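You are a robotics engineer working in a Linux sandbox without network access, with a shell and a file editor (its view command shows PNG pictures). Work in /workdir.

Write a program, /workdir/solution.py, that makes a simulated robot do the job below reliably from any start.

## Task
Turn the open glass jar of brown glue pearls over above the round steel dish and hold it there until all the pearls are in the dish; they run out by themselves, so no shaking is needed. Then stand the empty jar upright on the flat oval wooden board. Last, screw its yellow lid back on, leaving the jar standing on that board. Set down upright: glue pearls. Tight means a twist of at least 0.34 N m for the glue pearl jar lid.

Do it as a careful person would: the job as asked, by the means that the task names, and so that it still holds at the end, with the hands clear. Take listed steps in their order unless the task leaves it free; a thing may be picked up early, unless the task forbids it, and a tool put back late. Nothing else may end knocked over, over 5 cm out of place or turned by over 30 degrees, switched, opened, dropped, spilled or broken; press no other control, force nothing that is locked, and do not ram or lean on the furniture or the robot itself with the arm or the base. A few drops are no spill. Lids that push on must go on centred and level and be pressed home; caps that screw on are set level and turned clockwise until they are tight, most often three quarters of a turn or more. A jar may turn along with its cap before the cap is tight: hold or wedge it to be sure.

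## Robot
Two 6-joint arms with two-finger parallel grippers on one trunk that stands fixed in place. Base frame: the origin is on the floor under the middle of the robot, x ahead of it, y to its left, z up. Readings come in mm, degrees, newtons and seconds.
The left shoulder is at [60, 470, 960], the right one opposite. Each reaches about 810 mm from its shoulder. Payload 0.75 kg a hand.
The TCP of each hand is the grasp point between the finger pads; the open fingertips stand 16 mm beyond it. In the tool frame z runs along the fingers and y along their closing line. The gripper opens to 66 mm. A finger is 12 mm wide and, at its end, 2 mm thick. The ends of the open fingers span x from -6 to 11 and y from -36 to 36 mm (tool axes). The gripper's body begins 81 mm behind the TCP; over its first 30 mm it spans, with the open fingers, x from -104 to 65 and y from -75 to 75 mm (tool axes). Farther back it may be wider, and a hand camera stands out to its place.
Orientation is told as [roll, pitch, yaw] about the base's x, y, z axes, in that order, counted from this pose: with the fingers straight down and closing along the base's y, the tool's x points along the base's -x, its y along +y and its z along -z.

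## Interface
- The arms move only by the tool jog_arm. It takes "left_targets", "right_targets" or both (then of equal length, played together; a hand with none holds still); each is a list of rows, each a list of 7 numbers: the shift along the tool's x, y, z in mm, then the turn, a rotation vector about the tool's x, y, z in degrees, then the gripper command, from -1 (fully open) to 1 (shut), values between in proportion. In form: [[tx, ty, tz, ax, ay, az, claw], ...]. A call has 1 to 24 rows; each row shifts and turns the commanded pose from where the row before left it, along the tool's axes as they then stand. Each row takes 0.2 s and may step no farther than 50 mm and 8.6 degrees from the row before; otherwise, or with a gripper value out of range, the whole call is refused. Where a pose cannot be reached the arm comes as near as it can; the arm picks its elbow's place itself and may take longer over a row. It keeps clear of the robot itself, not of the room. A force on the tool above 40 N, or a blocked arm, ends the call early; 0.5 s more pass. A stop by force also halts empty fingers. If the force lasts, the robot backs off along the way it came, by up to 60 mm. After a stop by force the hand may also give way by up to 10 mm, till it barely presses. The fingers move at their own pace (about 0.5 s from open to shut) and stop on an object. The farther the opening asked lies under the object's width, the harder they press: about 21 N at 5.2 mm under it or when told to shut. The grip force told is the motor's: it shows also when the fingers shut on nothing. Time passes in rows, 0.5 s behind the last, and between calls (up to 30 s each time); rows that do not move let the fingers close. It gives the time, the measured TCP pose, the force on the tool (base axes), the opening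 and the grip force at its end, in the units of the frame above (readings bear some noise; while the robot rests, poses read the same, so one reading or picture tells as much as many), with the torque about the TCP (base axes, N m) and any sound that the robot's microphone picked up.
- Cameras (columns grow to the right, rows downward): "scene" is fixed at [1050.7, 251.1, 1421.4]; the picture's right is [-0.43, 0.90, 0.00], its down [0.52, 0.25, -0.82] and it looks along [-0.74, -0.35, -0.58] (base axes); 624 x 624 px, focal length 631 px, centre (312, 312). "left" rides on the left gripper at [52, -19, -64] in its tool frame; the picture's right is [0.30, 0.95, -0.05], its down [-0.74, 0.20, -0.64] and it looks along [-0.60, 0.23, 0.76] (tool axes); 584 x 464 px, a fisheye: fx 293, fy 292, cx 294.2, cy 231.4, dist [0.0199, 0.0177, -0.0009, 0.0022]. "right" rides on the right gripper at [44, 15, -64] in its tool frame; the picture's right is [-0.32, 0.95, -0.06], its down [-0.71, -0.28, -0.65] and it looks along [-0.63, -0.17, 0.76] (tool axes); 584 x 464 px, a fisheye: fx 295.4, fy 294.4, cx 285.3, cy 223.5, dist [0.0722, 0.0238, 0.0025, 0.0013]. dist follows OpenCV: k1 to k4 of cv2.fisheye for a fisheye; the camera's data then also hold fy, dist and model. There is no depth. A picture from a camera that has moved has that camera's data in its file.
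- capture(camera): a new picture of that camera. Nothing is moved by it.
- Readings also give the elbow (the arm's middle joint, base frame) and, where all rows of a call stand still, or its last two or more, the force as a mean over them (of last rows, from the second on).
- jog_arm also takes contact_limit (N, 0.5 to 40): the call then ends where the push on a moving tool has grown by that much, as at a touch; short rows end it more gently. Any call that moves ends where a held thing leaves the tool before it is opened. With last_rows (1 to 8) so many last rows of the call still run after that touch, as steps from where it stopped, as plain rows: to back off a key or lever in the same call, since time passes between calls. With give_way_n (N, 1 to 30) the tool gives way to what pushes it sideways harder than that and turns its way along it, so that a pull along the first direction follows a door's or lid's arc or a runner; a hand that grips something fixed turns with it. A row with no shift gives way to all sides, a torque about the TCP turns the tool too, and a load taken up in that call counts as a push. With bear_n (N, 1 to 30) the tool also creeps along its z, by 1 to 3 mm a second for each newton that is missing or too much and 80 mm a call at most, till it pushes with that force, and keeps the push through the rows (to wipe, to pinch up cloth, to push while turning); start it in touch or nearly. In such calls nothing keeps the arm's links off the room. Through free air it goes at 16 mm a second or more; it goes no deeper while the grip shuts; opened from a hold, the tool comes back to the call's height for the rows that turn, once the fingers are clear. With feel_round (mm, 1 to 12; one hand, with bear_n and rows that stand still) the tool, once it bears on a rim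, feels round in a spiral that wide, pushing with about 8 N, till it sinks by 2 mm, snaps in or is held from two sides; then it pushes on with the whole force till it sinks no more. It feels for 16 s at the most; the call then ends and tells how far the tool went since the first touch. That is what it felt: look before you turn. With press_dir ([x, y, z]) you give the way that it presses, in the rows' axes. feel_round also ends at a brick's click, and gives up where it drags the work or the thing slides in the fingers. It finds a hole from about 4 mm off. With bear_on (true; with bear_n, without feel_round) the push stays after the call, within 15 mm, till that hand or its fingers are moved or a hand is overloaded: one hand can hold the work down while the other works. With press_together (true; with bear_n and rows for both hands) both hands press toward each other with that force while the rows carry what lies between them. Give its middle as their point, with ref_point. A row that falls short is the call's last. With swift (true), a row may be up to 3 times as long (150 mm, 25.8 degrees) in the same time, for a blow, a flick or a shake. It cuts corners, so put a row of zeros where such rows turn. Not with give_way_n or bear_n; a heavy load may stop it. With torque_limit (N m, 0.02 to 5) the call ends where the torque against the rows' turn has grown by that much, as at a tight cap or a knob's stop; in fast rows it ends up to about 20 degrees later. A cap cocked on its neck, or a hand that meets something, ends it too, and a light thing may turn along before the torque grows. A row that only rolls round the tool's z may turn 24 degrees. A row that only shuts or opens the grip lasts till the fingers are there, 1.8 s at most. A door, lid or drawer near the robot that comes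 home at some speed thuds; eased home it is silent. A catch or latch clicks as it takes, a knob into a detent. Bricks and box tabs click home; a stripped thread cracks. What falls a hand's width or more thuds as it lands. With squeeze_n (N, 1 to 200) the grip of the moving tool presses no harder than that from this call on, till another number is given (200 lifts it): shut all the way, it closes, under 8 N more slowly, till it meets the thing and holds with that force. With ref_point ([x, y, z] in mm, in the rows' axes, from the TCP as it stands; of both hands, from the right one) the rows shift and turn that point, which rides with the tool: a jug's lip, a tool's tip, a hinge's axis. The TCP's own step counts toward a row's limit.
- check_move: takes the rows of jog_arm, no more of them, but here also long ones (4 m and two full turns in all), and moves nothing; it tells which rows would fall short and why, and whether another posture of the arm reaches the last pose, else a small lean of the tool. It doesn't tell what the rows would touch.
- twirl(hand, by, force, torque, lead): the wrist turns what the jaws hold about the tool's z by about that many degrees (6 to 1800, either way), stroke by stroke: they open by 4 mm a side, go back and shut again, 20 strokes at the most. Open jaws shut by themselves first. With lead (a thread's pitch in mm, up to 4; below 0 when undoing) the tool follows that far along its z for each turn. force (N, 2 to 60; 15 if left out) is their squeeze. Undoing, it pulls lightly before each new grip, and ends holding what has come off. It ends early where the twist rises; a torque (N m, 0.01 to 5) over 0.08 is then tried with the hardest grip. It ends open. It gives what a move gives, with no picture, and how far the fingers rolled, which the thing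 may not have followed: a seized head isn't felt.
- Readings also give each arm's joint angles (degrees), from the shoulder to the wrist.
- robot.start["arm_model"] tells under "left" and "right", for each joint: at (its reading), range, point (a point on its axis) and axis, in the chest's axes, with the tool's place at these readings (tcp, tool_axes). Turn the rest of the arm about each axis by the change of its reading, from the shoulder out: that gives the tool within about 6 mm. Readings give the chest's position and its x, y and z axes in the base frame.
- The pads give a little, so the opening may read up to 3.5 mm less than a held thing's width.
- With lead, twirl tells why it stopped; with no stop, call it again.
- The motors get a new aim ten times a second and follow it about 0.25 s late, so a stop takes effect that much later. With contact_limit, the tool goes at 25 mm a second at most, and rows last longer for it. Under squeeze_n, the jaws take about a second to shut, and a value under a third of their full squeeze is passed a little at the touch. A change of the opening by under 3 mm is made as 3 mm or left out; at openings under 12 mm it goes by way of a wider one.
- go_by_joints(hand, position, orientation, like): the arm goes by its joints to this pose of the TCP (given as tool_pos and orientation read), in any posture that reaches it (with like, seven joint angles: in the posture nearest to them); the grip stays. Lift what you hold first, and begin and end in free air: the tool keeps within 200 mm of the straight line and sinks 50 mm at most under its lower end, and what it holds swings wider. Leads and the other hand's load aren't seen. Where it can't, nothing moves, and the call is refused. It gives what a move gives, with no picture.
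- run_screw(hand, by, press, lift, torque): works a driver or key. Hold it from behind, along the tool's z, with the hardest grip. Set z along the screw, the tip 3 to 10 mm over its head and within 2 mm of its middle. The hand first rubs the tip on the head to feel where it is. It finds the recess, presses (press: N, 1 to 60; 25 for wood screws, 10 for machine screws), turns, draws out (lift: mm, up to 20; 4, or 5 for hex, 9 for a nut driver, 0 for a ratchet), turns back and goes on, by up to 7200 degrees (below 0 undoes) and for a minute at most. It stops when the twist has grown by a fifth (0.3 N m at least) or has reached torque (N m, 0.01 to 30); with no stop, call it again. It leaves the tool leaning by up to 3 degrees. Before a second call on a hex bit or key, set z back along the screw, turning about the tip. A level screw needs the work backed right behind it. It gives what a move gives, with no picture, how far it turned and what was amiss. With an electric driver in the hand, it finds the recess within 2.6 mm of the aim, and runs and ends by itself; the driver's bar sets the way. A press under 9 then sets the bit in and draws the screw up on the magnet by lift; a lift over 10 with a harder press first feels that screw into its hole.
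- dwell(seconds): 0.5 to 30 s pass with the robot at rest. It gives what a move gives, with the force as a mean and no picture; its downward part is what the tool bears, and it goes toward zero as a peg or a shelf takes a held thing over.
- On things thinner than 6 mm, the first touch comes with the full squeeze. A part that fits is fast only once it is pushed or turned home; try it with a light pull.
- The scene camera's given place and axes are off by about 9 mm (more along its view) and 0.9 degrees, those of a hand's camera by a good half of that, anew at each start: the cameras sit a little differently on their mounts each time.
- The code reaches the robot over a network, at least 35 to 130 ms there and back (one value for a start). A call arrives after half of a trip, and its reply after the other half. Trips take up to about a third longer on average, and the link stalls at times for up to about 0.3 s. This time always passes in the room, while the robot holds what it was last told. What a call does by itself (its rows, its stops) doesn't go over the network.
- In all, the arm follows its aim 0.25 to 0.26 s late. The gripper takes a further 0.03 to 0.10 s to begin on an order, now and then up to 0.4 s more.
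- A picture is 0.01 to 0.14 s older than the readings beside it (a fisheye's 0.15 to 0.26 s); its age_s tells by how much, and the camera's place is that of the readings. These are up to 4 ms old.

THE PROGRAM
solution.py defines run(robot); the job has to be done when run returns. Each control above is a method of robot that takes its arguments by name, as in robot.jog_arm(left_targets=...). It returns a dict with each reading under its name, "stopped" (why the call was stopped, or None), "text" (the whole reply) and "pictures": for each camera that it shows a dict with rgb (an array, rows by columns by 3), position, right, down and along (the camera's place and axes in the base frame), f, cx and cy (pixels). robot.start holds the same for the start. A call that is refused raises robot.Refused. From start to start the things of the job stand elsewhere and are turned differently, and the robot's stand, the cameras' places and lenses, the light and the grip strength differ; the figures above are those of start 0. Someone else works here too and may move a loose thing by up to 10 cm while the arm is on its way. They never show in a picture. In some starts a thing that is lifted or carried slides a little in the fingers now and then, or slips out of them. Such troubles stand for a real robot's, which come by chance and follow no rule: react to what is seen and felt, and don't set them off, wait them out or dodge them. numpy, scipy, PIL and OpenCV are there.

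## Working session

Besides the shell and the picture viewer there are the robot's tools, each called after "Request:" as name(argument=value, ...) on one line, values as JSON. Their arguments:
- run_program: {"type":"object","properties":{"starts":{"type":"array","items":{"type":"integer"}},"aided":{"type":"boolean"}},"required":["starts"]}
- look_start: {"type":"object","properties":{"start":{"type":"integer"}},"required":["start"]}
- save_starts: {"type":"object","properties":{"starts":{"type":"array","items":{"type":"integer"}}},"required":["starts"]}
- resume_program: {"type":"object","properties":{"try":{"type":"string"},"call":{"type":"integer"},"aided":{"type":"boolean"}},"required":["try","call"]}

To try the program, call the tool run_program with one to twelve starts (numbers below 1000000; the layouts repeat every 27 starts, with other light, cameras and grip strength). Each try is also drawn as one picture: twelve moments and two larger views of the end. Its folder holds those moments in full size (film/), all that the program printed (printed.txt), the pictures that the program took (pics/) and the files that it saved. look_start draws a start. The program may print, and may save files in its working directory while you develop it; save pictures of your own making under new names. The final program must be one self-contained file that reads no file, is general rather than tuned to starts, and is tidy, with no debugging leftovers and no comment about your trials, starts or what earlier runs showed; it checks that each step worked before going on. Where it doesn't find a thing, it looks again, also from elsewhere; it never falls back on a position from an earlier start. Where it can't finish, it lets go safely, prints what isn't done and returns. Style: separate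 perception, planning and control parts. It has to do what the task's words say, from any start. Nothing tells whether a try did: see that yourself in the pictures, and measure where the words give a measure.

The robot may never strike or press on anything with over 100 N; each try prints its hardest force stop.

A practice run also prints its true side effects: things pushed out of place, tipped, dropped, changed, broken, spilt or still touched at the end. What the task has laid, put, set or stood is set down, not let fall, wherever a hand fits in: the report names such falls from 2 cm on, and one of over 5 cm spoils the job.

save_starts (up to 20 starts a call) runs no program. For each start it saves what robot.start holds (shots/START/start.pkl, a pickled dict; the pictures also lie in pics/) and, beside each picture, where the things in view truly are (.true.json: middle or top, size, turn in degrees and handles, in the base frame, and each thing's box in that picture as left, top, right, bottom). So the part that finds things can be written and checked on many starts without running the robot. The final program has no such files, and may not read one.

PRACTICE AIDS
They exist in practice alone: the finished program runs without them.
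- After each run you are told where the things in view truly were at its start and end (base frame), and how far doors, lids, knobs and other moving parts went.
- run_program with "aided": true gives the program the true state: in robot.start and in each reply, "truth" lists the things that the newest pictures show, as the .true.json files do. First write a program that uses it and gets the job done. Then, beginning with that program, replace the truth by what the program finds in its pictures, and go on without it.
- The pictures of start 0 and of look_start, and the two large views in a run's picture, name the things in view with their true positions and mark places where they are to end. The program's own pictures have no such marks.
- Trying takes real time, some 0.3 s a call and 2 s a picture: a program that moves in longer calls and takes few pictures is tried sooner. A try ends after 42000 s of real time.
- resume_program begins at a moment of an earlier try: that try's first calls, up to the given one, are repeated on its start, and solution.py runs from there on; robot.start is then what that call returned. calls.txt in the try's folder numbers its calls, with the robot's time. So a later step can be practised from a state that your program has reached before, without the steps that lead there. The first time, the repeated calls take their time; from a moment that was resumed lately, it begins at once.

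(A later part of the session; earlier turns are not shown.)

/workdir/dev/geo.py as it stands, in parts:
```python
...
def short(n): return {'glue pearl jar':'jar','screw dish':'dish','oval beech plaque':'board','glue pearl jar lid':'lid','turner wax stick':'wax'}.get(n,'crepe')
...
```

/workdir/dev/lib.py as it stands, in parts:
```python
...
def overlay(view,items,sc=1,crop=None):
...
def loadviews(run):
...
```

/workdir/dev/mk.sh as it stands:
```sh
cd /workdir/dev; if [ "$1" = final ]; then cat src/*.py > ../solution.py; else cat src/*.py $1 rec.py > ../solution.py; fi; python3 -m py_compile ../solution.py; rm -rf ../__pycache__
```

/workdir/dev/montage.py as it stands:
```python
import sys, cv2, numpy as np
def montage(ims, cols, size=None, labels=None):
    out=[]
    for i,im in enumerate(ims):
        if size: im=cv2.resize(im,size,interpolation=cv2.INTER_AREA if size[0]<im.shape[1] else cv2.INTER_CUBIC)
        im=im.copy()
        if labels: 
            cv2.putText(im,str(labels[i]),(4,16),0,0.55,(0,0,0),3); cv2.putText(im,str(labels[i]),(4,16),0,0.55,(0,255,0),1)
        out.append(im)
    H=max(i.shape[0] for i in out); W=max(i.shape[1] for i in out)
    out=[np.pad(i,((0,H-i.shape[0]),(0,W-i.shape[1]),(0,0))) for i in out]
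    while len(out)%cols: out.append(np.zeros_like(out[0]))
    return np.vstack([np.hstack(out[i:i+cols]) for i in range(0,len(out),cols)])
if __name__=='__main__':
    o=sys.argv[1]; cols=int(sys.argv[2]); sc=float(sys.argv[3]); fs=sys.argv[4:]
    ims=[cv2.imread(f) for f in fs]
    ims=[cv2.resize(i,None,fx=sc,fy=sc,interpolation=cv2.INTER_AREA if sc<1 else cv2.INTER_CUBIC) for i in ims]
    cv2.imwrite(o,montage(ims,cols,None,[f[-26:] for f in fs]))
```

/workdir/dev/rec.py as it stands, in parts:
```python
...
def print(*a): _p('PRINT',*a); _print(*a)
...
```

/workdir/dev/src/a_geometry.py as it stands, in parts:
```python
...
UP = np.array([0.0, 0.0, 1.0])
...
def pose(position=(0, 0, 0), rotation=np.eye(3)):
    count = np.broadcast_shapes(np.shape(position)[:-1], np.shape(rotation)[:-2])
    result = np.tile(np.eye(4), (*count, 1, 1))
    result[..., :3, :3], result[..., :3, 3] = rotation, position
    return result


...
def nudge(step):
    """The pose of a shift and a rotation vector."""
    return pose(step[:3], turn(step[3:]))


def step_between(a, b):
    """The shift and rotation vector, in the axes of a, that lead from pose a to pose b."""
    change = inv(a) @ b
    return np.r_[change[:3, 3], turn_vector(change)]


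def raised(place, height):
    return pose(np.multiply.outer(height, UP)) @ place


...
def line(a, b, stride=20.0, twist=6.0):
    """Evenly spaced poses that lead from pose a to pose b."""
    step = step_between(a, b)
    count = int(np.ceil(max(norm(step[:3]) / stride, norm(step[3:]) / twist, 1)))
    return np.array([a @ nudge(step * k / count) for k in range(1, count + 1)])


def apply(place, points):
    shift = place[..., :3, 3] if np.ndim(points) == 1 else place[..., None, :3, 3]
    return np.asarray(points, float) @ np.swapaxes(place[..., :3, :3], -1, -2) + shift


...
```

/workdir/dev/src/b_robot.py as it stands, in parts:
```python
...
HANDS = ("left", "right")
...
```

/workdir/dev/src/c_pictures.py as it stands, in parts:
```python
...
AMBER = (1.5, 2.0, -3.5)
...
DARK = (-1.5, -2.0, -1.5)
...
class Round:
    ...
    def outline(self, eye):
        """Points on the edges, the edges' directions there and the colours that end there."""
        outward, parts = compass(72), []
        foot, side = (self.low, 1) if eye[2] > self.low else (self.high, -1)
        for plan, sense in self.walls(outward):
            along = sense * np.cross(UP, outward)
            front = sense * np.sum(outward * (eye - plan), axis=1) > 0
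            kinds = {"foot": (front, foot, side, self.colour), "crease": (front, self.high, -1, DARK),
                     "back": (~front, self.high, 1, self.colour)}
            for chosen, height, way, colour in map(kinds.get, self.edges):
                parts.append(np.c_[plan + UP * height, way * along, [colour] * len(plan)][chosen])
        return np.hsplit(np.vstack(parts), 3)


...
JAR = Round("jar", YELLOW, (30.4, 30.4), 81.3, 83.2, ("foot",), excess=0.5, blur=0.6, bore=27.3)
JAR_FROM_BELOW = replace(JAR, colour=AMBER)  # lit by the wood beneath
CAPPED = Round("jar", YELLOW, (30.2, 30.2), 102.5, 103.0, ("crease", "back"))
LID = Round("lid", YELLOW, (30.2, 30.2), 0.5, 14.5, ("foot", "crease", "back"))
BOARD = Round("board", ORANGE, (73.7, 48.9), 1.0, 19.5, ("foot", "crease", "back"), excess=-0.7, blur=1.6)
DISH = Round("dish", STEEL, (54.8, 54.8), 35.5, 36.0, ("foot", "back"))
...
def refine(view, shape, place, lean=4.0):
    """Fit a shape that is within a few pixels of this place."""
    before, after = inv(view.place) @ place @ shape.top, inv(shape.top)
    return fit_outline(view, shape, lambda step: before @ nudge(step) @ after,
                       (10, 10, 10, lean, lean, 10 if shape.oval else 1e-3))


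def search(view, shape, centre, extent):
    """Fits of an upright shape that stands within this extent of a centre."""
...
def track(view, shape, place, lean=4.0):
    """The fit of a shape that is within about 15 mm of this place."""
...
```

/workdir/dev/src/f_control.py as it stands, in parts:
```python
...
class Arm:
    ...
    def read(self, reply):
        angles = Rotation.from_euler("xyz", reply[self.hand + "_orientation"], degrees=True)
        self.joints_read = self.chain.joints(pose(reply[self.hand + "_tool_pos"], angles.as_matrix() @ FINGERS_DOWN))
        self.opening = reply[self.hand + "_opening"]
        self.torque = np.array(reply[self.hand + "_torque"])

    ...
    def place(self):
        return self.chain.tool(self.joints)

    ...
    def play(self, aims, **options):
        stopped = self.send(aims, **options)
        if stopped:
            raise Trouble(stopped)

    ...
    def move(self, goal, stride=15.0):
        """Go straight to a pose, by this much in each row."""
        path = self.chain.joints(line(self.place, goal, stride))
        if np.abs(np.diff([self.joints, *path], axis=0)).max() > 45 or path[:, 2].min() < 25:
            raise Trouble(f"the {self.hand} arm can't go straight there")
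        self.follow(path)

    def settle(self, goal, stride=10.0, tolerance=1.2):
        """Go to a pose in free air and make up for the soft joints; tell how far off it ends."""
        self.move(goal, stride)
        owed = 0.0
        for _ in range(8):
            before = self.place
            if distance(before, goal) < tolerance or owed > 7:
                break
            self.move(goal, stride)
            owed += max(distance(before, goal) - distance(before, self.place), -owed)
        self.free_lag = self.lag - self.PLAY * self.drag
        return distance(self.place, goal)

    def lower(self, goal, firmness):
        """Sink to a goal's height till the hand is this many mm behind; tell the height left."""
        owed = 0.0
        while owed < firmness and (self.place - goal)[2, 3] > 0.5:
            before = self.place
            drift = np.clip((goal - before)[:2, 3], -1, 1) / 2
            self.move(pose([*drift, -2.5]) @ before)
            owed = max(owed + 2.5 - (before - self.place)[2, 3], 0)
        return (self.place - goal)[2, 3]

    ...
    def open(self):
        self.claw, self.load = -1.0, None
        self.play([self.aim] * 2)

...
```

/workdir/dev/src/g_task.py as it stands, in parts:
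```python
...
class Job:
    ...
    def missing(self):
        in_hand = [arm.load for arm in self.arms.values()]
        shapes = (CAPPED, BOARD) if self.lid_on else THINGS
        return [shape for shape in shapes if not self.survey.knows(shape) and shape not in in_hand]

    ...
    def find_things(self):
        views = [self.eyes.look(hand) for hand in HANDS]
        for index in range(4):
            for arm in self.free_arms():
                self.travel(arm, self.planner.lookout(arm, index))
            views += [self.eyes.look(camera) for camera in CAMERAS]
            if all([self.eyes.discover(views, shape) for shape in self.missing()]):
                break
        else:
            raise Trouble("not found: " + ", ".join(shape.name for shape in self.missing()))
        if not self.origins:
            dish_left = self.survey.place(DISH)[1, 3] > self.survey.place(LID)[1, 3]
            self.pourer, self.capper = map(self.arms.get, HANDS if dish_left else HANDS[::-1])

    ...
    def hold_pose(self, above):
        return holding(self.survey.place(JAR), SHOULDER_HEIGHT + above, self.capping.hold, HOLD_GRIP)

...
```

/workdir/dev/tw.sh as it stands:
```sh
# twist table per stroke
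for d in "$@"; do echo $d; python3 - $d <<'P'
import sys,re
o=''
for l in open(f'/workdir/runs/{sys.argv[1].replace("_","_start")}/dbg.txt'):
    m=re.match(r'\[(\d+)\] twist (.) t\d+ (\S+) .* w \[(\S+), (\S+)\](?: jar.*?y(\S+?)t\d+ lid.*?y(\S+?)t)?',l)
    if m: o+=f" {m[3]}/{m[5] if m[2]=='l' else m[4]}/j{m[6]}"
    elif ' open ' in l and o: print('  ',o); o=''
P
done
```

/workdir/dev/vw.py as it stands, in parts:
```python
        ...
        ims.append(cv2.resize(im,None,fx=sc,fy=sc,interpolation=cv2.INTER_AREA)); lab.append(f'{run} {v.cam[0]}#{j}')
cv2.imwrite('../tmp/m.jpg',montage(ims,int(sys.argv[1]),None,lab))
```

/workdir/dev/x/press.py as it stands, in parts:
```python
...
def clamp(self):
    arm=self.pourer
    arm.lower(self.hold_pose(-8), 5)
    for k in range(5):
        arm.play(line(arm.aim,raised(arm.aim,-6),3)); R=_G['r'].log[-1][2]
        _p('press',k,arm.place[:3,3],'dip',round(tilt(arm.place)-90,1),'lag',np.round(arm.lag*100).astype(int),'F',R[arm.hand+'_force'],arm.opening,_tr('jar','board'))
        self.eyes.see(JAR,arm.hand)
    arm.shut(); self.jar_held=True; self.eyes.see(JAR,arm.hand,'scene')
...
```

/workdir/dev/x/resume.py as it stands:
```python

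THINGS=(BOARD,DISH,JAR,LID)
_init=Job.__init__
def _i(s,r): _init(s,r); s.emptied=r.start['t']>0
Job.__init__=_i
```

```bash
cd /workdir/runs; sed -n '/= hold_jar/,/= screw/p' 022_start0/dbg.txt | grep 'press\|pic\|shut\|lower\|seat\|capping' | cut -c1-220; sh ../dev/tw.sh 022_0; cd ../dev; python3 - <<'E'
def sub(f,a,b):
    s=open(f).read(); assert s.count(a)==1,(f,a,s.count(a)); open(f,'w').write(s.replace(a,b))
sub('src/g_task.py','''        shapes = (CAPPED, BOARD) if self.lid_on else THINGS
''','''        shapes = (BOARD, CAPPED) if self.lid_on else (BOARD, JAR, LID) if self.emptied else THINGS
''')
E
sed -i '/^THINGS=/d' x/resume.py x/press.py; sh mk.sh x/press.py
```

```text
[18] capping pitch 50 stroke 40
[32] lower r t313 6.15 [564.4  39.3 901.1] F [-11  -9   8] w [66.0, 66.0] jar[565, 47, 875]y-64t0 lid[525, 217, 811]y-51t0
[33] press 0 [564.1  39.4 900.8] dip -1.4 lag [-20 323 -85  13 -28 -42] F [-15.0, -10.5, 10.8] 66.0 jar[565, 47, 875]y-64t0 board[561, 28, 815]y80t0
[35] press 1 [565.2  40.8 901. ] dip -2.0 lag [-19 339 -29  42 -32 -93] F [-16.1, -12.6, 12.5] 66.0 jar[566, 48, 875]y-64t1 board[561, 28, 815]y80t0
[37] press 2 [566.3  41.5 901. ] dip -2.9 lag [ -19  367  -13   22  -60 -108] F [-15.7, -12.0, 15.9] 66.0 jar[566, 48, 876]y-64t1 board[561, 28, 815]y80t0
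[39] press 3 [566.9  42.6 901.2] dip -3.7 lag [-23 407  -3   9 -69 -98] F [-12.6, -10.1, 16.4] 66.0 jar[567, 49, 876]y-64t2 board[561, 28, 815]y80t0
[41] press 4 [567.8  43.6 901.3] dip -4.4 lag [ -24  442   13   13  -83 -116] F [-16.7, -11.6, 20.0] 66.0 jar[567, 50, 876]y-64t3 board[561, 28, 815]y80t0
[43] shut r t320  [568.1  43.5 901.2] F [-11  -8  16] w [66.0, 65.7] jar[567, 50, 876]y-64t3 lid[525, 217, 811]y-51t0
[52] shut l t331  [532.4 213.3 819. ] F [-1  4  4] w [59.2, 65.7] jar[568, 50, 876]y-65t1 lid[525, 216, 811]y-51t0
[63] pic 31 [ -1.8   1.8 122.1] None jar[568, 50, 875]y-65t0 lid[568, 52, 955]y-77t1
[65] pic 32 [  0.9   0.4 110.5] [-16.9, 16.3, -0.9] jar[568, 50, 875]y-65t0 lid[570, 50, 944]y-77t1
[68] pic 34 [ -0.2  -0.7 104.9] [2.3, -0.8, 5.4] jar[568, 50, 875]y-65t0 lid[569, 49, 938]y-77t1
[70] pic 35 [  3.2   0.8 104.1] [-19.1, 17.4, -1.7] jar[568, 50, 875]y-65t0 lid[573, 50, 937]y-77t1
[80] pic 36 [ -0.1   2.4 101.6] [17.8, -18.2, -0.3] jar[568, 50, 875]y-65t0 lid[569, 52, 934]y-77t1
[90] pic 37 [ -2.1  -0.1 102.8] [1.1, -1.6, 1.9] jar[569, 50, 875]y-65t0 lid[567, 50, 936]y-77t1
[100] pic 38 [  1.3  -1.8 101.9] [20.1, -19.0, 0.5] jar[569, 50, 875]y-65t0 lid[571, 48, 936]y-77t1
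[110] pic 39 [-0.2 -0.4 96.7] [0.9, -1.1, -5.5] jar[569, 50, 875]y-65t0 lid[569, 49, 930]y-77t1
[110] lower l t378 -1.34 [575.9  46.  936.9] F [ 1 -1 -6] w [59.2, 65.7] jar[569, 50, 875]y-65t0 lid[569, 49, 930]y-77t1
[111] pic 40 [-0.2 -0.4 96.7] None jar[569, 50, 875]y-65t0 lid[569, 49, 930]y-77t1
[113] lower l t380 -0.8 [576.6  46.4 934.4] F [ 7 -9  5] w [59.2, 65.7] jar[569, 49, 875]y-65t0 lid[570, 49, 928]y-77t1
[114] pic 41 [ 0.5 -0.2 94.2] [7.2, -9.0, 4.8] jar[569, 49, 875]y-65t0 lid[570, 49, 928]y-77t1
[115] lower l t382 0.46 [576.6  46.2 932.7] F [-1  0  3] w [59.2, 65.7] jar[569, 49, 875]y-65t0 lid[570, 49, 926]y-77t1
[116] pic 42 [ 0.6 -0.4 92.5] [-1.1, -0.2, 3.1] jar[569, 49, 875]y-65t0 lid[570, 49, 926]y-77t1
[119] lower l t384 3.12 [576.4  46.3 929.3] F [  8 -10  10] w [59.2, 65.7] jar[569, 49, 875]y-66t0 lid[570, 49, 923]y-77t0
[120] pic 43 [ 0.5 -0.3 89.1] [7.6, -9.5, 10.3] jar[569, 49, 875]y-66t0 lid[570, 49, 923]y-77t0
[121] lower l t385 3.05 [576.5  46.1 929.2] F [  7 -10  11] w [59.2, 65.7] jar[570, 49, 875]y-66t0 lid[570, 49, 923]y-77t0
022_0
    -0.12/65.7/j-66 -0.01/65.7/j-66 -0.04/65.7/j-66 -0.05/65.7/j-66
    0.03/65.7/j-66 0.07/65.7/j-66 0.14/65.7/j-66 0.16/65.7/j-66
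    0.07/65.7/j-66 0.03/65.7/j-66 0.12/65.7/j-66 0.12/65.7/j-66
    0.1/65.7/j-66 0.08/65.7/j-66 0.08/65.7/j-66 0.07/65.7/j-66
    -0.08/65.7/j-66 -0.01/65.7/j-66 0.04/65.7/j-66 0.06/65.7/j-66
    0.02/65.4/j-67 -0.01/65.4/j-67 0.06/65.4/j-67 0.06/65.4/j-67
    0.1/65.4/j-67 0.25/65.4/j-68 0.18/64.2/j-73 0.4/64.2/j-75
    0.41/63.9/j-76 0.69/64.2/j-78
    0.7/64.8/j-80
```

Request:
resume_program(try="021_start5", call=56, aided=true)

```text
start 5: the program ran to its end; ended at 105 s after 8 calls; force stops 0; side effects: none; picture: runs/024_start5/film.png
truly, at the start (base frame, mm): glue pearl jar middle [324.0, -60.0, 839.0], turned 17.0 degrees; screw dish middle [382.0, -206.0, 808.0], turned -169.0 degrees; oval beech plaque middle [356.0, 83.0, 801.0], turned 18.0 degrees; glue pearl jar lid middle [449.0, 259.0, 798.0], turned -4.0 degrees; turner wax stick middle [517.0, -30.0, 800.0], turned 111.0 degrees
truly, at the end (base frame, mm): glue pearl jar middle [359.0, 83.0, 861.0], turned 23.0 degrees; screw dish middle [382.0, -206.0, 808.0], turned -169.0 degrees; oval beech plaque middle [356.0, 83.0, 801.0], turned 18.0 degrees; glue pearl jar lid middle [449.0, 259.0, 798.0], turned -4.0 degrees; crepe rubber cleaning stick middle [587.0, 325.0, 808.0], turned 88.0 degrees; turner wax stick middle [517.0, -30.0, 800.0], turned 111.0 degrees
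CRASH KeyError('dish')
```

Request:
resume_program(try="021_start7", call=57, aided=true)

```text
start 7: the program ran to its end; ended at 106 s after 8 calls; force stops 0; side effects: none; picture: runs/025_start7/film.png
truly, at the start (base frame, mm): glue pearl jar middle [459.0, 80.0, 840.0], turned 87.0 degrees; screw dish middle [369.0, 245.0, 809.0], turned -12.0 degrees; oval beech plaque middle [506.0, -81.0, 802.0], turned -75.0 degrees; turner wax stick middle [344.0, 59.0, 801.0], turned -135.0 degrees; crepe rubber cleaning stick middle [416.0, -237.0, 808.0], turned -132.0 degrees; glue pearl jar lid middle [532.0, -264.0, 798.0], turned -168.0 degrees
truly, at the end (base frame, mm): glue pearl jar middle [508.0, -88.0, 862.0], turned 91.0 degrees; screw dish middle [369.0, 245.0, 809.0], turned -12.0 degrees; oval beech plaque middle [506.0, -81.0, 802.0], turned -75.0 degrees; crepe rubber cleaning stick middle [416.0, -237.0, 808.0], turned -132.0 degrees; glue pearl jar lid middle [532.0, -264.0, 798.0], turned -168.0 degrees; turner wax stick middle [344.0, 59.0, 801.0], turned -135.0 degrees
CRASH KeyError('dish')
```

Request:
resume_program(try="021_start14", call=93, aided=true)

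```text
start 14: the program ran to its end; ended at 161 s after 8 calls; force stops 0; side effects: none; picture: runs/026_start14/film.png
truly, at the start (base frame, mm): glue pearl jar middle [351.0, -5.0, 842.0], turned -173.0 degrees; screw dish middle [638.0, -186.0, 811.0], turned -119.0 degrees; oval beech plaque middle [444.0, 90.0, 804.0], turned 86.0 degrees; glue pearl jar lid middle [422.0, 228.0, 801.0], turned -17.0 degrees
truly, at the end (base frame, mm): glue pearl jar middle [447.0, 91.0, 864.0], turned -176.0 degrees; screw dish middle [638.0, -186.0, 811.0], turned -119.0 degrees; oval beech plaque middle [444.0, 90.0, 804.0], turned 86.0 degrees; glue pearl jar lid middle [422.0, 228.0, 801.0], turned -17.0 degrees; crepe rubber cleaning stick middle [614.0, 310.0, 811.0], turned 96.0 degrees
CRASH KeyError('dish')
```

```bash
cd /workdir/dev; cat > tw.py <<'E'
import sys,re
for d in sys.argv[1:]:
    rows=[];o='';r0=None;tot=0;pitch=''
    for l in open(f'/workdir/runs/{d.replace("_","_start")}/dbg.txt'):
        if 'capping pitch' in l: pitch=l.split(']')[1].strip()
        y=re.search(r'jar\[\d+, \S+, (\d+)\]y(\S+?)t\d+ lid\[\d+, \S+, (\d+)\]y(\S+?)t',l)
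        m=re.match(r'\[(\d+)\] twist (.) t\d+ (\S+) .* w \[(\S+), (\S+)\]',l)
        if y:
            r=int(y[2])-int(y[4])
            if r0 is not None and (m or rows or o): tot+=(r-r0+180)%360-180
            r0=r
        if m: o+=f" {m[3]}@{tot}/{m[5] if m[2]=='l' else m[4]}"
        elif ' open ' in l and o: rows.append(o+f' |{tot}|'); o=''
    print(d,pitch,len(rows),'strokes',' '.join(' '.join(rows).split()[-11:]))
E
python3 tw.py 019_1 020_2 020_26 021_5 021_7 021_14 022_0
python3 - <<'E'
def sub(f,a,b):
    s=open(f).read(); assert s.count(a)==1,(f,a,s.count(a)); open(f,'w').write(s.replace(a,b))
sub('src/g_task.py','''            dish_left = self.survey.place(DISH)[1, 3] > self.survey.place(LID)[1, 3]
            self.pourer, self.capper = map(self.arms.get, HANDS if dish_left else HANDS[::-1])''','''            lid_left = self.survey.place(LID)[1, 3] > self.survey.place(JAR)[1, 3]
            self.capper, self.pourer = map(self.arms.get, HANDS if lid_left else HANDS[::-1])''')
sub('src/f_control.py','''            before = self.place
            drift = np.clip((goal - before)[:2, 3], -1, 1) / 2
            self.move(pose([*drift, -2.5]) @ before)
            owed = max(owed + 2.5 - (before - self.place)[2, 3], 0)
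''','''            owed = max(owed + self.sink(goal, 2.5), 0)
''')
sub('src/f_control.py','''    def lower(self''','''    def sink(self, goal, depth):
        """Aim this much lower, staying in line with a goal; tell how far the hand fell short."""
        before = self.place
        drift = step_between(before, raised(goal, (before - goal)[2, 3]))
        self.move(raised(before @ nudge(0.6 * drift / max(1, norm(drift) / 2)), -depth))
        return depth - (before - self.place)[2, 3]

    def lower(self''')
sub('x/press.py','arm.play(line(arm.aim,raised(arm.aim,-6),3))','arm.sink(self.hold_pose(0),5)')
E
sh mk.sh x/press.py
```

```text
Traceback (most recent call last):
  File "/workdir/dev/tw.py", line 4, in <module>
    for l in open(f'/workdir/runs/{d.replace("_","_start")}/dbg.txt'):
             ~~~~^^^^^^^^^^^^^^^^^^^^^^^^^^^^^^^^^^^^^^^^^^^^^^^^^^^^
FileNotFoundError: [Errno 2] No such file or directory: '/workdir/runs/019_start1/dbg.txt'
```

Request:
resume_program(try="021_start5", call=56, aided=true)

```text
start 5: the program ran to its end; ended at 259 s after 153 calls; force stops 0; side effects: none; picture: runs/027_start5/film.png
truly, at the start (base frame, mm): glue pearl jar middle [324.0, -60.0, 839.0], turned 17.0 degrees; screw dish middle [382.0, -206.0, 808.0], turned -169.0 degrees; oval beech plaque middle [356.0, 83.0, 801.0], turned 18.0 degrees; glue pearl jar lid middle [449.0, 259.0, 798.0], turned -4.0 degrees; turner wax stick middle [517.0, -30.0, 800.0], turned 111.0 degrees
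truly, at the end (base frame, mm): glue pearl jar middle [361.0, 76.0, 861.0], turned 17.0 degrees; screw dish middle [382.0, -206.0, 808.0], turned -169.0 degrees; oval beech plaque middle [357.0, 83.0, 801.0], turned 18.0 degrees; glue pearl jar lid middle [361.0, 76.0, 906.0], turned 149.0 degrees; crepe rubber cleaning stick middle [587.0, 325.0, 808.0], turned 88.0 degrees; turner wax stick middle [517.0, -30.0, 800.0], turned 111.0 degrees
```

Request:
resume_program(try="021_start7", call=57, aided=true)

```text
start 7: the program ran to its end; ended at 307 s after 205 calls; force stops 0; side effects: none; picture: runs/028_start7/film.png
truly, at the start (base frame, mm): glue pearl jar middle [459.0, 80.0, 840.0], turned 87.0 degrees; screw dish middle [369.0, 245.0, 809.0], turned -12.0 degrees; oval beech plaque middle [506.0, -81.0, 802.0], turned -75.0 degrees; turner wax stick middle [344.0, 59.0, 801.0], turned -135.0 degrees; crepe rubber cleaning stick middle [416.0, -237.0, 808.0], turned -132.0 degrees; glue pearl jar lid middle [532.0, -264.0, 798.0], turned -168.0 degrees
truly, at the end (base frame, mm): glue pearl jar middle [505.0, -82.0, 862.0], turned 79.0 degrees; screw dish middle [369.0, 245.0, 809.0], turned -12.0 degrees; oval beech plaque middle [507.0, -81.0, 802.0], turned -75.0 degrees; crepe rubber cleaning stick middle [416.0, -237.0, 808.0], turned -132.0 degrees; glue pearl jar lid middle [505.0, -82.0, 907.0], turned -70.0 degrees; turner wax stick middle [344.0, 59.0, 801.0], turned -135.0 degrees
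```

Request:
resume_program(try="021_start14", call=93, aided=true)

```text
start 14: the program ran to its end; ended at 568 s after 433 calls; force stops 4, the hardest at 40 N; side effects: pearl jar tipped; picture: runs/029_start14/film.png
truly, at the start (base frame, mm): glue pearl jar middle [351.0, -5.0, 842.0], turned -173.0 degrees; screw dish middle [638.0, -186.0, 811.0], turned -119.0 degrees; oval beech plaque middle [444.0, 90.0, 804.0], turned 86.0 degrees; glue pearl jar lid middle [422.0, 228.0, 801.0], turned -17.0 degrees
truly, at the end (base frame, mm): glue pearl jar middle [590.0, 97.0, 829.0], turned -92.0 degrees; screw dish middle [638.0, -186.0, 811.0], turned -119.0 degrees; oval beech plaque middle [444.0, 91.0, 804.0], turned 86.0 degrees; crepe rubber cleaning stick middle [614.0, 310.0, 811.0], turned 96.0 degrees; glue pearl jar lid middle [636.0, 98.0, 829.0], turned 90.0 degrees
Trouble: the jar isn't seen where it was
Trouble: stopped in row 2 (left hand): the force on the tool passed its limit at 40 N (the readings are from after the stop) (hand on the other arm); the commanded pose is now the measured one
Trouble: stopped in row 5 (left hand): the force on the tool passed its limit at 40 N (the readings are from after the stop) (hand on the other arm); the commanded pose is now the measured one
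Trouble: stopped in row 3 (right hand): the force on the tool passed its limit at 40 N (the readings are from after the stop) (hand on the other arm); the commanded pose is now the measured one
Trouble: the jar isn't seen where it was
Trouble: no way found to reach the jar with both hands
Trouble: no way found to reach the jar with both hands
Trouble: no way found to reach the jar with both hands
Trouble: no way found to reach the jar with both hands
Not done: jar on the board, lid screwed tight, last check
```

```bash
cd /workdir/dev; python3 tw.py 020_2 020_26 021_5 021_7 021_14 022_0 027_5 028_7; cd ../runs; for r in 027_start5 028_start7 029_start14; do echo $r; sed -n '/= hold_jar/,/= screw/p' $r/dbg.txt | grep 'press [024]\|shut r\|lower\|seat\|capping' | cut -c1-190 | head -11; done; sed -n '/= screw/,$p' 029_start14/dbg.txt | cut -c1-170 | grep -v 'settle\| ok v' | head -50
```

```text
020_2  5 strokes 0.12@209/64.4 |209| 0.12@219/64.4 0.14@229/64.4 0.17@239/64.4 0.34@248/64.4 0.56@257/64.4 0.7@264/64.8 |263| 0.76@269/64.4 |269|
020_26  5 strokes 0.14@209/65.0 |209| 0.1@219/65.2 0.11@229/65.2 0.09@239/65.2 0.32@248/65.2 0.53@257/65.2 0.7@266/65.0 |266| 0.94@270/65.5 |270|
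021_5 capping pitch 90 stroke 70 6 strokes 0.11@247/65.6 |248| 0.14@257/65.6 0.17@267/65.6 0.1@277/65.6 0.23@287/65.6 0.46@296/65.6 0.71@303/65.6 |303| 0.78@309/66.0 |309|
021_7 capping pitch 70 stroke 40 8 strokes 0.02@216/64.4 0.06@226/64.4 0.05@236/64.4 |235| 0.06@245/64.4 0.28@253/64.4 0.4@259/63.3 0.7@267/63.0 |267| 0.74@270/63.3 |270|
021_14 capping pitch 90 stroke 40 8 strokes 0.1@210/62.4 0.1@219/62.4 0.11@229/62.4 0.07@239/62.4 |239| 0.26@248/62.4 0.52@257/62.4 0.68@264/62.4 |264| 0.67@270/62.4 |270|
022_0 capping pitch 50 stroke 40 9 strokes |236| 0.1@245/65.4 0.25@254/65.4 0.18@259/64.2 0.4@266/64.2 |266| 0.41@270/63.9 0.69@270/64.2 |270| 0.7@270/64.8 |270|
027_5 capping pitch 90 stroke 70 5 strokes 0.14@209/65.6 |209| 0.12@218/65.6 0.13@228/65.6 0.09@238/65.6 0.28@248/65.6 0.47@257/65.6 0.64@262/65.3 |262| 0.74@268/64.9 |268|
028_7 capping pitch 70 stroke 40 8 strokes 0.05@216/65.5 0.09@226/65.5 0.09@236/65.5 |237| 0.12@246/65.5 0.23@256/65.5 0.41@265/65.5 0.65@270/64.7 |270| 1.03@270/64.4 |270|
027_start5
[8] capping pitch 90 stroke 70
[21] lower r t128 5.27 [357.6  76.3 890.2] F [-8 -8  7] w [66.0, 66.0] jar[359, 83, 861]y23t0 lid[449, 259, 798]y-4t0
[22] press 0 [357.9  76.6 890. ] dip -0.5 lag [-21 302 -64  15  -8 -12] F [-10.5, -11.2, 11.5] 66.0 jar[359, 84, 861]y23t0 board[356, 83, 801]y18t0
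[26] press 2 [357.5  77.1 889.9] dip -0.7 lag [-32 373 -11   6 -45 -35] F [-7.7, -6.3, 15.4] 66.0 jar[359, 84, 861]y22t0 board[356, 83, 801]y18t0
[30] press 4 [357.6  77.4 889.8] dip -0.9 lag [ -50  437   57  -57 -115  -47] F [-6.2, -4.7, 19.6] 66.0 jar[359, 84, 861]y22t0 board[356, 83, 801]y18t0
[32] shut r t135  [357.6  77.4 889.7] F [-7 -4 20] w [66.0, 66.0] jar[359, 84, 861]y22t0 lid[449, 259, 798]y-4t0
[80] lower l t173 -0.36 [359.   87.3 926. ] F [ 3 -3  6] w [58.8, 66.0] jar[360, 84, 861]y22t0 lid[361, 84, 918]y62t2
[82] lower l t174 0.24 [359.   86.9 923.6] F [ 1 -2  6] w [58.8, 66.0] jar[360, 84, 861]y22t0 lid[361, 83, 916]y62t2
[85] lower l t176 -3.24 [358.8  86.9 917.1] F [ 3 -3  6] w [58.8, 66.0] jar[360, 84, 861]y22t0 lid[360, 83, 909]y63t0
[88] lower l t178 2.57 [359.   86.9 916.9] F [ 2 -4 14] w [58.8, 66.0] jar[361, 84, 861]y22t0 lid[361, 83, 909]y63t0
[90] lower l t179 2.46 [359.2  86.8 916.8] F [ 3 -6 18] w [58.8, 66.0] jar[361, 83, 861]y22t0 lid[361, 83, 909]y62t0
028_start7
[8] capping pitch 70 stroke 40
[26] lower l t132 5.58 [506.  -80.2 892.3] F [-14  11   8] w [66.1, 66.1] jar[508, -88, 862]y90t0 lid[532, -264, 798]y-168t0
[27] press 0 [506.5 -81.3 892.2] dip -0.6 lag [-33 282 -24 -70 -53  94] F [-15.2, 12.7, 10.6] 66.1 jar[508, -89, 862]y90t0 board[506, -81, 802]y-75t0
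[31] press 2 [507.2 -81.4 891.7] dip -1.0 lag [ -25  341   50   59 -104   58] F [9.5, -6.9, 8.2] 66.1 jar[509, -89, 862]y91t0 board[506, -81, 802]y-75t0
[35] press 4 [507.2 -81.5 891.3] dip -0.5 lag [   2  410   -9   65 -116   91] F [-14.2, 11.8, 17.1] 66.1 jar[509, -89, 862]y90t0 board[506, -81, 802]y-75t0
[49] shut r t149  [ 534.3 -262.1  809.1] F [4 3 5] w [65.5, 60.2] jar[509, -89, 862]y90t0 lid[532, -264, 799]y-168t0
[108] lower r t194 -0.99 [511.2 -86.4 926.9] F [4 5 6] w [65.5, 60.2] jar[510, -89, 862]y90t0 lid[510, -88, 919]y-148t1
[110] lower r t194 -0.48 [511.3 -87.  924.4] F [5 4 6] w [65.5, 60.2] jar[510, -89, 862]y90t0 lid[510, -89, 917]y-148t1
[112] lower r t195 0.24 [511.1 -87.  922.2] F [6 2 6] w [65.5, 60.2] jar[510, -89, 862]y90t0 lid[510, -89, 914]y-148t1
[117] lower r t199 1.54 [511.7 -86.7 917.5] F [ 7  4 15] w [65.5, 60.2] jar[510, -89, 862]y90t0 lid[510, -89, 910]y-149t0
[119] lower r t200 1.65 [512.1 -86.6 917.6] F [ 0 -4 12] w [65.5, 60.2] jar[510, -89, 862]y90t0 lid[510, -89, 910]y-149t0
029_start14
[8] capping pitch 90 stroke 40
[26] lower r t185 8.88 [447.5  80.  894.8] F [-10 -10   7] w [66.0, 66.0] jar[446, 91, 864]y-176t0 lid[422, 228, 801]y-17t0
[27] press 0 [447.1  79.6 890.9] dip -0.1 lag [  25  281 -118  -55   -7   65] F [-11.2, -10.6, 8.7] 66.0 jar[445, 91, 864]y-175t0 board[444, 90, 804]y86t0
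[35] press 2 [448.2  81.1 889.3] dip -0.8 lag [  34  332 -100 -141  -48   70] F [-12.5, -14.4, 12.5] 66.0 jar[445, 91, 864]y-174t1 board[444, 90, 804]y86t0
[43] press 4 [448.8  82.  888.2] dip -0.9 lag [  44  368   50 -120 -106   57] F [10.2, 5.7, 10.3] 66.0 jar[445, 92, 864]y-174t0 board[444, 91, 804]y86t0
[47] shut r t194  [448.7  82.2 887.7] F [12  9 11] w [66.0, 65.6] jar[445, 92, 864]y-174t0 lid[422, 228, 801]y-17t0
[114] lower l t248 -0.63 [442.9  84.6 927.9] F [ 8 -9  0] w [60.0, 65.6] jar[445, 92, 864]y-174t0 lid[443, 91, 919]y-149t5
[117] lower l t250 2.57 [444.8  85.8 928.1] F [ 3 -3  5] w [60.0, 65.6] jar[445, 92, 864]y-174t0 lid[444, 92, 919]y-149t5
[120] lower l t252 7.18 [443.9  85.  923.8] F [0 2 5] w [60.0, 65.6] jar[445, 92, 864]y-174t0 lid[444, 91, 914]y-149t5
[121] seat l t262  [446.3  84.2 921.6] F [ 16 -16  10] w [60.0, 65.2] jar[446, 91, 865]y-173t1 lid[447, 91, 913]y-148t1
[368] capping pitch 75 stroke 40
[123] ===== screw
[124] twist l t264 0.1 [445.8  85.  921.8] F [ 19 -20   5] w [60.0, 64.8] jar[446, 91, 865]y-173t1 lid[446, 91, 913]y-157t1
[125] twist l t265 0.09 [445.6  85.8 921.3] F [ 17 -18   6] w [60.0, 64.8] jar[446, 91, 865]y-173t1 lid[446, 91, 912]y-167t1
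[126] twist l t266 0.09 [445.4  86.6 921.5] F [ 14 -18   2] w [60.0, 64.8] jar[446, 91, 864]y-173t1 lid[446, 91, 912]y-178t1
[127] twist l t267 0.1 [445.7  87.2 921.3] F [ 15 -16   2] w [60.0, 64.4] jar[445, 91, 864]y-173t1 lid[446, 91, 912]y172t1
[128] open l t268  [445.   88.1 918.6] F [ 5 -6 -4] w [66.0, 64.4] jar[445, 91, 864]y-173t0 lid[445, 91, 912]y173t0
[135] shut l t276  [446.4  87.1 920.2] F [-16  16   0] w [59.2, 62.8] jar[445, 92, 864]y-171t0 lid[445, 92, 912]y172t0
[136] twist l t277 0.1 [446.3  87.6 920.2] F [ 11 -12   0] w [59.2, 62.8] jar[445, 92, 864]y-171t0 lid[445, 92, 912]y163t0
[137] twist l t278 0.12 [445.9  88.1 920.5] F [ 23 -23   4] w [59.2, 62.8] jar[445, 92, 864]y-171t1 lid[445, 93, 912]y153t1
[138] twist l t279 0.09 [446.1  89.  920.5] F [ 12 -15  -1] w [59.2, 62.4] jar[445, 92, 865]y-171t1 lid[445, 93, 912]y142t1
[139] twist l t280 0.09 [446.2  89.4 920.4] F [ 22 -22   5] w [59.2, 62.4] jar[445, 92, 865]y-171t1 lid[445, 93, 912]y133t1
[140] open l t282  [446.4  89.7 920.4] F [-6  7 -3] w [66.0, 62.0] jar[445, 92, 864]y-171t1 lid[446, 92, 912]y133t1
[147] shut l t290  [448.4  87.9 920.6] F [-19  19   0] w [60.0, 61.6] jar[445, 92, 864]y-171t0 lid[445, 92, 911]y133t0
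[148] twist l t291 0.08 [448.3  88.1 920.6] F [ 16 -16   2] w [60.0, 61.6] jar[445, 92, 864]y-171t0 lid[445, 93, 911]y124t1
[149] twist l t292 0.08 [448.   88.9 920.5] F [ 22 -22   3] w [60.0, 61.6] jar[445, 92, 865]y-171t1 lid[445, 93, 911]y114t1
[150] twist l t294 0.09 [447.9  89.2 920.4] F [ 18 -20   2] w [60.0, 61.6] jar[445, 92, 865]y-171t1 lid[445, 93, 911]y104t1
[151] twist l t294 0.11 [447.7  89.5 920.3] F [ 23 -23   4] w [60.0, 61.6] jar[445, 93, 865]y-171t1 lid[444, 93, 911]y94t1
[152] open l t296  [448.5  91.2 920.5] F [ 20 -18   3] w [66.0, 61.2] jar[445, 92, 865]y-170t1 lid[445, 93, 911]y94t1
[153] open r t297  [451.2  80.5 894.6] F [-3 -2  2] w [66.0, 66.0] jar[445, 92, 864]y-170t1 lid[445, 92, 911]y94t1
[154] relax r t298  [456.7  79.4 912.7] F [ 1  1 -8] w [66.0, 66.0] jar[446, 92, 866]y-170t3 lid[448, 92, 912]y94t3
[158] lower r t302 20.08 [453.9  81.1 908.4] F [ 12  10 -10] w [66.0, 66.0] jar[445, 93, 865]y-171t1 lid[446, 93, 911]y93t1
[159] press 0 [452.5  82.2 908.7] dip -1.3 lag [  49  408   19 -187 -116   19] F [2.2, 1.3, 0.8] 66.0 jar[444, 93, 864]y-172t0 board[444, 91, 804]y86t0
[160]   r#72 jar NOT SEEN v0.73 s0.38
[161]   s#73 jar NOT SEEN v0.20 s0.56
[162]   l#74 jar NOT SEEN v0.89 s0.30
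[162] discover jar False 2 jar[444, 93, 864]y-172t0
[163] press 1 [452.2  82.2 908.4] dip -1.2 lag [  48  426   43 -199 -142   24] F [0.5, 0.4, 2.0] 66.0 jar[444, 93, 864]y-172t0 board[444, 91, 804]y86t0
[164]   r#75 jar NOT SEEN v0.76 s0.32
[165]   s#76 jar NOT SEEN v0.19 s0.56
[166]   l#77 jar NOT SEEN v0.89 s0.30
[166] discover jar False 2 jar[444, 93, 864]y-171t0
[167] press 2 [451.1  82.1 905.7] dip -0.5 lag [  51  443   61 -152 -142   26] F [1.3, 1.4, 2.6] 66.0 jar[444, 93, 864]y-171t0 board[444, 91, 804]y86t0
[168]   r#78 jar NOT SEEN v0.75 s0.40
[169]   s#79 jar NOT SEEN v0.19 s0.56
[170]   l#80 jar NOT SEEN v0.69 s0.25
[170] discover jar False 2 jar[444, 93, 864]y-171t0
[171] press 3 [451.3  82.2 902.4] dip -0.2 lag [  52  453   80  -99 -127  -24] F [-2.5, -1.5, 4.5] 66.0 jar[444, 93, 864]y-171t0 board[444, 91, 804]y86t0
[172]   r#81 jar NOT SEEN v0.82 s0.41
[173]   s#82 jar NOT SEEN v0.19 s0.56
[174]   l#83 jar NOT SEEN v0.96 s0.25
[174] discover jar False 2 jar[444, 93, 864]y-171t0
[175] press 4 [451.5  81.6 899.1] dip -0.1 lag [  50  475   68 -118  -73  -52] F [3.8, 5.0, 4.2] 66.0 jar[444, 93, 864]y-171t0 board[444, 91, 804]y86t0
[176]   r#84 jar NOT SEEN v0.86 s0.34
[177]   s#85 jar NOT SEEN v0.19 s0.56
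[178]   l#86 jar NOT SEEN v0.99 s0.28
[178] discover jar False 2 jar[444, 93, 864]y-171t0
[179] shut r t314  [451.1  81.6 899. ] F [-4 -2  5] w [66.0, 59.2] jar[445, 93, 864]y-172t1 lid[446, 93, 911]y92t0
[181]   r#87 jar NOT SEEN v0.69 s0.33
[181]   s#88 jar NOT SEEN v0.19 s0.56
[182]   l#89 jar NOT SEEN v0.93 s0.18
```

```bash
cd /workdir/dev; python3 - <<'E'
def sub(f,a,b):
    s=open(f).read(); assert s.count(a)==1,(f,a,s.count(a)); open(f,'w').write(s.replace(a,b))
c='src/c_pictures.py'
sub(c,'''        foot, side = (self.low, 1) if eye[2] > self.low else (self.high, -1)
''','''        far, near, side = (self.low, self.high, 1) if eye[2] > self.low else (self.high, self.low, -1)
''')
sub(c,'''            kinds = {"foot": (front, foot, side, self.colour), "crease": (front, self.high, -1, DARK),
                     "back": (~front, self.high, 1, self.colour)}''','''            kinds = {"foot": (front, far, side, self.colour), "crease": (front, near, -side, DARK),
                     "back": (~front, near, side, self.colour)}''')
sub(c,'BOARD = Round','LID_FROM_BELOW = replace(LID, colour=AMBER, edges=("foot", "back"))\nBOARD = Round')
E
cat > t27.py <<'E'
from lib import *
np.set_printoptions(precision=1,suppress=True,linewidth=220)
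ims=[];lab=[]
for run in ['022_0','027_5','028_7','029_14']:
    V,ev=loadviews(run); ids=sorted({e[0] for e in ev if e[1]=='prior'})
    for k,i in enumerate(ids):
        v=V[i]; e={x[2]:x for x in v.ev}
        fj=track(v,JAR_FROM_BELOW,v.place@e['JAR'][3]) if k==0 else refine(v,JAR_FROM_BELOW,v.place@j0,1)
        if k==0: j0=fj.seen
        fl=track(v,LID_FROM_BELOW,v.place@e['LID'][3],8); fl=refine(v,LID_FROM_BELOW,v.place@fl.seen,8)
        J=v.place@fj.seen; J0=v.place@j0; Ld=v.place@fl.seen
        tj,tl=e['JAR'][4],e['LID'][4]; true=np.subtract(tl['centre'],tj['centre'])+[0,0,49-7.5]
        rel=apply(Ld,UP*7.5)-apply(J,UP*82)+UP*74.5; rel0=apply(Ld,UP*7.5)-apply(J0,UP*82)+UP*74.5
        print(run,i,f'ring v{fj.in_view:.2f} s{fj.support:.2f} lid v{fl.in_view:.2f} s{fl.support:.2f}','true',true,tl['tilt'],'err',rel-true,'err0',rel0-true,'n',np.degrees(Ld[:2,2]),np.degrees(J[:2,2]))
        if k in(1,6,len(ids)-1): ims.append(overlay(v,[(JAR_FROM_BELOW,fj.seen),(LID_FROM_BELOW,fl.seen)],1.3,190)); lab.append(f'{run} {i}')
cv2.imwrite('../tmp/m.jpg',montage(ims,4,None,lab))
E
python3 t27.py
```

```text
022_0 31 ring v1.00 s0.91 lid v0.92 s0.86 true [  0.    2.  121.5] 1 err [-1.  -0.9 -1. ] err0 [-1.  -0.9 -1. ] n [-2.6 -1.6] [-0.8 -0.9]
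022_0 32 ring v1.00 s0.93 lid v0.92 s0.88 true [  2.    0.  110.5] 1 err [-0.7 -0.1 -1. ] err0 [-0.7 -0.  -1. ] n [-2.3 -2.4] [-1.  -1.1]
022_0 34 ring v1.00 s0.93 lid v0.92 s0.83 true [  1.   -1.  104.5] 1 err [-0.7 -0.7 -0.3] err0 [-0.6 -0.7 -0.3] n [-2.6 -1.8] [-1.1 -1.2]
022_0 35 ring v1.00 s0.94 lid v0.92 s0.80 true [  5.    0.  103.5] 1 err [-1.8 -0.1 -0.4] err0 [-1.7 -0.1 -0.3] n [-1.8 -2. ] [-1.  -1.2]
022_0 36 ring v1.00 s0.94 lid v0.90 s0.82 true [  1.    2.  100.5] 1 err [-0.5 -0.6  1.3] err0 [-0.4 -0.6  1.3] n [-2.5 -1.7] [-1.1 -1.1]
022_0 37 ring v1.00 s0.91 lid v0.92 s0.82 true [ -2.    0.  102.5] 1 err [-0.1 -0.7 -0.5] err0 [ 0.1 -0.7 -0.4] n [-2.3 -1.7] [-1.2 -1.1]
022_0 38 ring v1.00 s0.93 lid v0.90 s0.78 true [  2.   -2.  102.5] 1 err [-0.5 -0.5 -0.8] err0 [-0.4 -0.5 -0.8] n [-2.  -2.3] [-1.1 -1.3]
022_0 39 ring v1.00 s0.89 lid v0.90 s0.82 true [ 0.  -1.  96.5] 1 err [ 0.   0.1 -0.2] err0 [ 0.   0.1 -0.3] n [-1.  -1.8] [-0.9 -1.4]
022_0 40 ring v1.00 s0.87 lid v0.90 s0.82 true [ 0.  -1.  96.5] 1 err [ 0.   0.2 -0.2] err0 [ 0.1  0.2 -0.1] n [-0.6 -1.3] [-1.  -1.2]
022_0 41 ring v1.00 s0.87 lid v0.88 s0.78 true [ 1.   0.  94.5] 1 err [ -0.8  -0.3 -13.7] err0 [ -0.8  -0.3 -13.7] n [-1.8 -1.8] [-0.8 -1.2]
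022_0 42 ring v1.00 s0.81 lid v0.86 s0.82 true [ 1.   0.  92.5] 1 err [ -0.4  -0.1 -12. ] err0 [ -0.4  -0.1 -12. ] n [-2.8 -2.9] [-0.8 -1.3]
022_0 43 ring v1.00 s0.79 lid v0.86 s0.69 true [ 1.   0.  89.5] 0 err [-0.5  0.8 -8.8] err0 [ 0.2  1.  -8.5] n [-1.8 -3.9] [-1. -1.]
027_5 25 ring v1.00 s0.97 lid v0.92 s0.91 true [ 16.   13.  132.5] 2 err [ 0.1 -0.1 -0.2] err0 [ 0.1 -0.1 -0.2] n [ 0.  -3.4] [ 0.4 -0.5]
027_5 26 ring v1.00 s1.00 lid v0.92 s0.92 true [  1.    0.  108.5] 2 err [ 0.6 -0.6  0.1] err0 [ 0.7 -0.6 -0. ] n [-1.2 -2.6] [-0.1 -0.7]
027_5 28 ring v1.00 s1.00 lid v0.90 s0.94 true [  1.   -1.  105.5] 2 err [-0.4  0.   0.2] err0 [-0.2  0.   0.2] n [-1.1 -2. ] [-0.2 -0.7]
027_5 29 ring v1.00 s1.00 lid v0.92 s0.92 true [  3.    0.  105.5] 1 err [ 0.7 -0.8 -0.4] err0 [ 0.8 -0.8 -0.5] n [-1.1 -2. ] [-0.  -0.7]
027_5 30 ring v1.00 s1.00 lid v0.90 s0.91 true [  0.    3.  103.5] 2 err [ 0.1 -0.4 -0.9] err0 [ 0.2 -0.4 -1. ] n [-1.3 -2.9] [-0.2 -0.7]
027_5 31 ring v1.00 s1.00 lid v0.90 s0.94 true [ -1.    0.  103.5] 2 err [-0.7 -0.8 -0.4] err0 [-0.5 -0.8 -0.5] n [-1.4 -2.3] [-0.3 -0.7]
027_5 32 ring v1.00 s0.99 lid v0.92 s0.91 true [  1.   -3.  102.5] 1 err [-0.8  0.1 -0.4] err0 [-0.7  0.1 -0.5] n [-0.9 -2.2] [-0.2 -0.7]
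027_5 33 ring v1.00 s1.00 lid v0.90 s0.89 true [  1.    0.  101.5] 2 err [-0.4 -0.3 -0.4] err0 [-0.3 -0.2 -0.4] n [-1.  -2.3] [-0.1 -0.7]
027_5 34 ring v1.00 s0.97 lid v0.90 s0.88 true [ 1.   0.  98.5] 2 err [-0.8 -0.9  0.1] err0 [-0.6 -0.9 -0. ] n [-0.8 -2.2] [-0.1 -0.7]
027_5 35 ring v1.00 s0.99 lid v0.90 s0.92 true [ 1.  -1.  96.5] 2 err [-0.5 -0.1 -0.4] err0 [-0.3 -0.2 -0.5] n [-0.6 -2.3] [-0.2 -0.6]
027_5 36 ring v1.00 s0.82 lid v0.90 s0.86 true [ 0.  -1.  89.5] 0 err [-0.1  0.3 -0.3] err0 [ 0.1  0.2 -0.1] n [ 0.1 -0.4] [ 0.2 -0.4]
027_5 37 ring v1.00 s0.86 lid v0.90 s0.86 true [ 0.  -1.  89.5] 0 err [-0.1  0.6 -0.1] err0 [0.  0.5 0.2] n [0.2 0.1] [ 0.3 -0.3]
028_7 27 ring v1.00 s0.83 lid v0.90 s0.88 true [ -4.    0.  120.5] 0 err [ 0.2  0.3 -0.1] err0 [ 0.2  0.3 -0.1] n [-0.7  0.6] [-0.1  0.2]
028_7 28 ring v1.00 s0.80 lid v0.90 s0.83 true [  1.   -1.  112.5] 0 err [-1.   0.8 -0.6] err0 [-1.   0.7 -0.6] n [-1.2  1.5] [-0.2  0.3]
028_7 30 ring v1.00 s0.86 lid v0.90 s0.88 true [ -1.    1.  108.5] 1 err [-0.2 -0.3 -2.9] err0 [-0.1 -0.4 -3.1] n [-1.1  1.5] [-0.5  0.7]
028_7 31 ring v1.00 s0.82 lid v0.90 s0.85 true [  3.    0.  105.5] 0 err [-0.1 -0.3  0.1] err0 [-0.  -0.3 -0. ] n [-1.6  1.3] [-0.4  0.5]
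028_7 32 ring v1.00 s0.82 lid v0.90 s0.88 true [ -1.    4.  104.5] 1 err [ 0.4  0.1 -0.5] err0 [ 0.4  0.1 -0.6] n [-1.3  1.1] [-0.4  0.5]
028_7 33 ring v1.00 s0.82 lid v0.90 s0.85 true [ -3.    0.  104.5] 1 err [ 0.   0.4 -0.7] err0 [ 0.1  0.3 -0.9] n [-1.3  1.1] [-0.6  0.5]
028_7 34 ring v1.00 s0.80 lid v0.90 s0.86 true [  0.   -3.  103.5] 1 err [0.6 1.3 0.2] err0 [0.6 1.3 0.1] n [-1.6  1.2] [-0.3  0.4]
028_7 35 ring v1.00 s0.77 lid v0.90 s0.89 true [ -1.    0.  102.5] 0 err [ 0.3  0.2 -0.1] err0 [ 0.3  0.2 -0.2] n [-1.2  1.1] [-0.3  0.4]
028_7 36 ring v1.00 s0.76 lid v0.90 s0.86 true [ 0.   1.  98.5] 1 err [-0.3 -0.   0.3] err0 [-0.3 -0.1  0.2] n [-1.2  0.9] [-0.3  0.4]
028_7 37 ring v1.00 s0.73 lid v0.90 s0.83 true [ 0.   0.  96.5] 1 err [-0.3  0.4 -0.5] err0 [-0.2  0.4 -0.6] n [-1.1  0.7] [-0.3  0.3]
028_7 38 ring v1.00 s0.73 lid v0.90 s0.86 true [ 0.   0.  93.5] 1 err [0.1 0.1 0.4] err0 [0.1 0.2 0.4] n [-1.8  0.3] [-0.1  0.1]
028_7 39 ring v1.00 s0.58 lid v0.90 s0.82 true [ 0.   0.  89.5] 0 err [-0.   0.1 -0.2] err0 [-0.   0.2 -0.2] n [-0.   0.2] [-0.3  0.3]
029_14 57 ring v1.00 s0.58 lid v0.78 s0.54 true [-18.   -4.  134.5] 1 err [-0.  -0.4  0.3] err0 [-0.  -0.4  0.3] n [ 2. -1.] [0.7 2. ]
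029_14 58 ring v1.00 s0.51 lid v0.90 s0.66 true [  0.    2.  106.5] 2 err [-0.8 -1.5  1.1] err0 [-0.8 -1.5  0.8] n [ 1.5 -1.3] [0.5 1.5]
029_14 60 ring v1.00 s0.54 lid v0.90 s0.75 true [ -1.    0.  103.5] 6 err [ 0.  -0.9  1.3] err0 [-0.1 -0.9  1.1] n [-4.5 -5.1] [0.8 1.5]
029_14 61 ring v1.00 s0.51 lid v0.90 s0.75 true [  2.   -1.  103.5] 5 err [-0.5 -1.   0.8] err0 [-0.6 -0.9  0.7] n [-4.7 -5. ] [0.4 1.6]
029_14 62 ring v1.00 s0.49 lid v0.92 s0.74 true [ -1.    3.  102.5] 5 err [-0.4 -1.3  0.1] err0 [-0.3 -1.3 -0.1] n [-4.9 -5. ] [-0.2  1.2]
029_14 63 ring v1.00 s0.51 lid v0.90 s0.71 true [ -4.   -1.  101.5] 6 err [-0.1 -0.2  0.4] err0 [-0.1 -0.1  0.4] n [-4.8 -5. ] [0.5 1.6]
029_14 64 ring v1.00 s0.45 lid v0.90 s0.75 true [ -2.   -4.  100.5] 5 err [ 0.  -0.5  1. ] err0 [ 0.1 -0.3  1.3] n [-4.4 -4.9] [1.3 1.4]
029_14 65 ring v1.00 s0.48 lid v0.90 s0.71 true [-2.  -1.  99.5] 5 err [ 0.  -0.2  0.4] err0 [-0.1 -0.1  0.4] n [-4.  -5.3] [0.5 1.6]
029_14 66 ring v1.00 s0.44 lid v0.90 s0.75 true [-2.  -1.  96.5] 5 err [-0.1 -0.6  0.7] err0 [-0.1 -0.6  0.5] n [-4.  -4.5] [0.2 1.4]
029_14 67 ring v1.00 s0.49 lid v0.92 s0.71 true [-1.   0.  96.5] 5 err [ 0.5 -0.8  0.4] err0 [ 0.5 -0.8  0.1] n [-4.4 -5.1] [-0.2  1.1]
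029_14 68 ring v1.00 s0.35 lid v0.79 s0.53 true [ 0.   0.  89.5] 1 err [ -0.   -9.7 -11. ] err0 [ -0.1 -10.  -11.6] n [-3.3 -1. ] [0.5 0.3]
```

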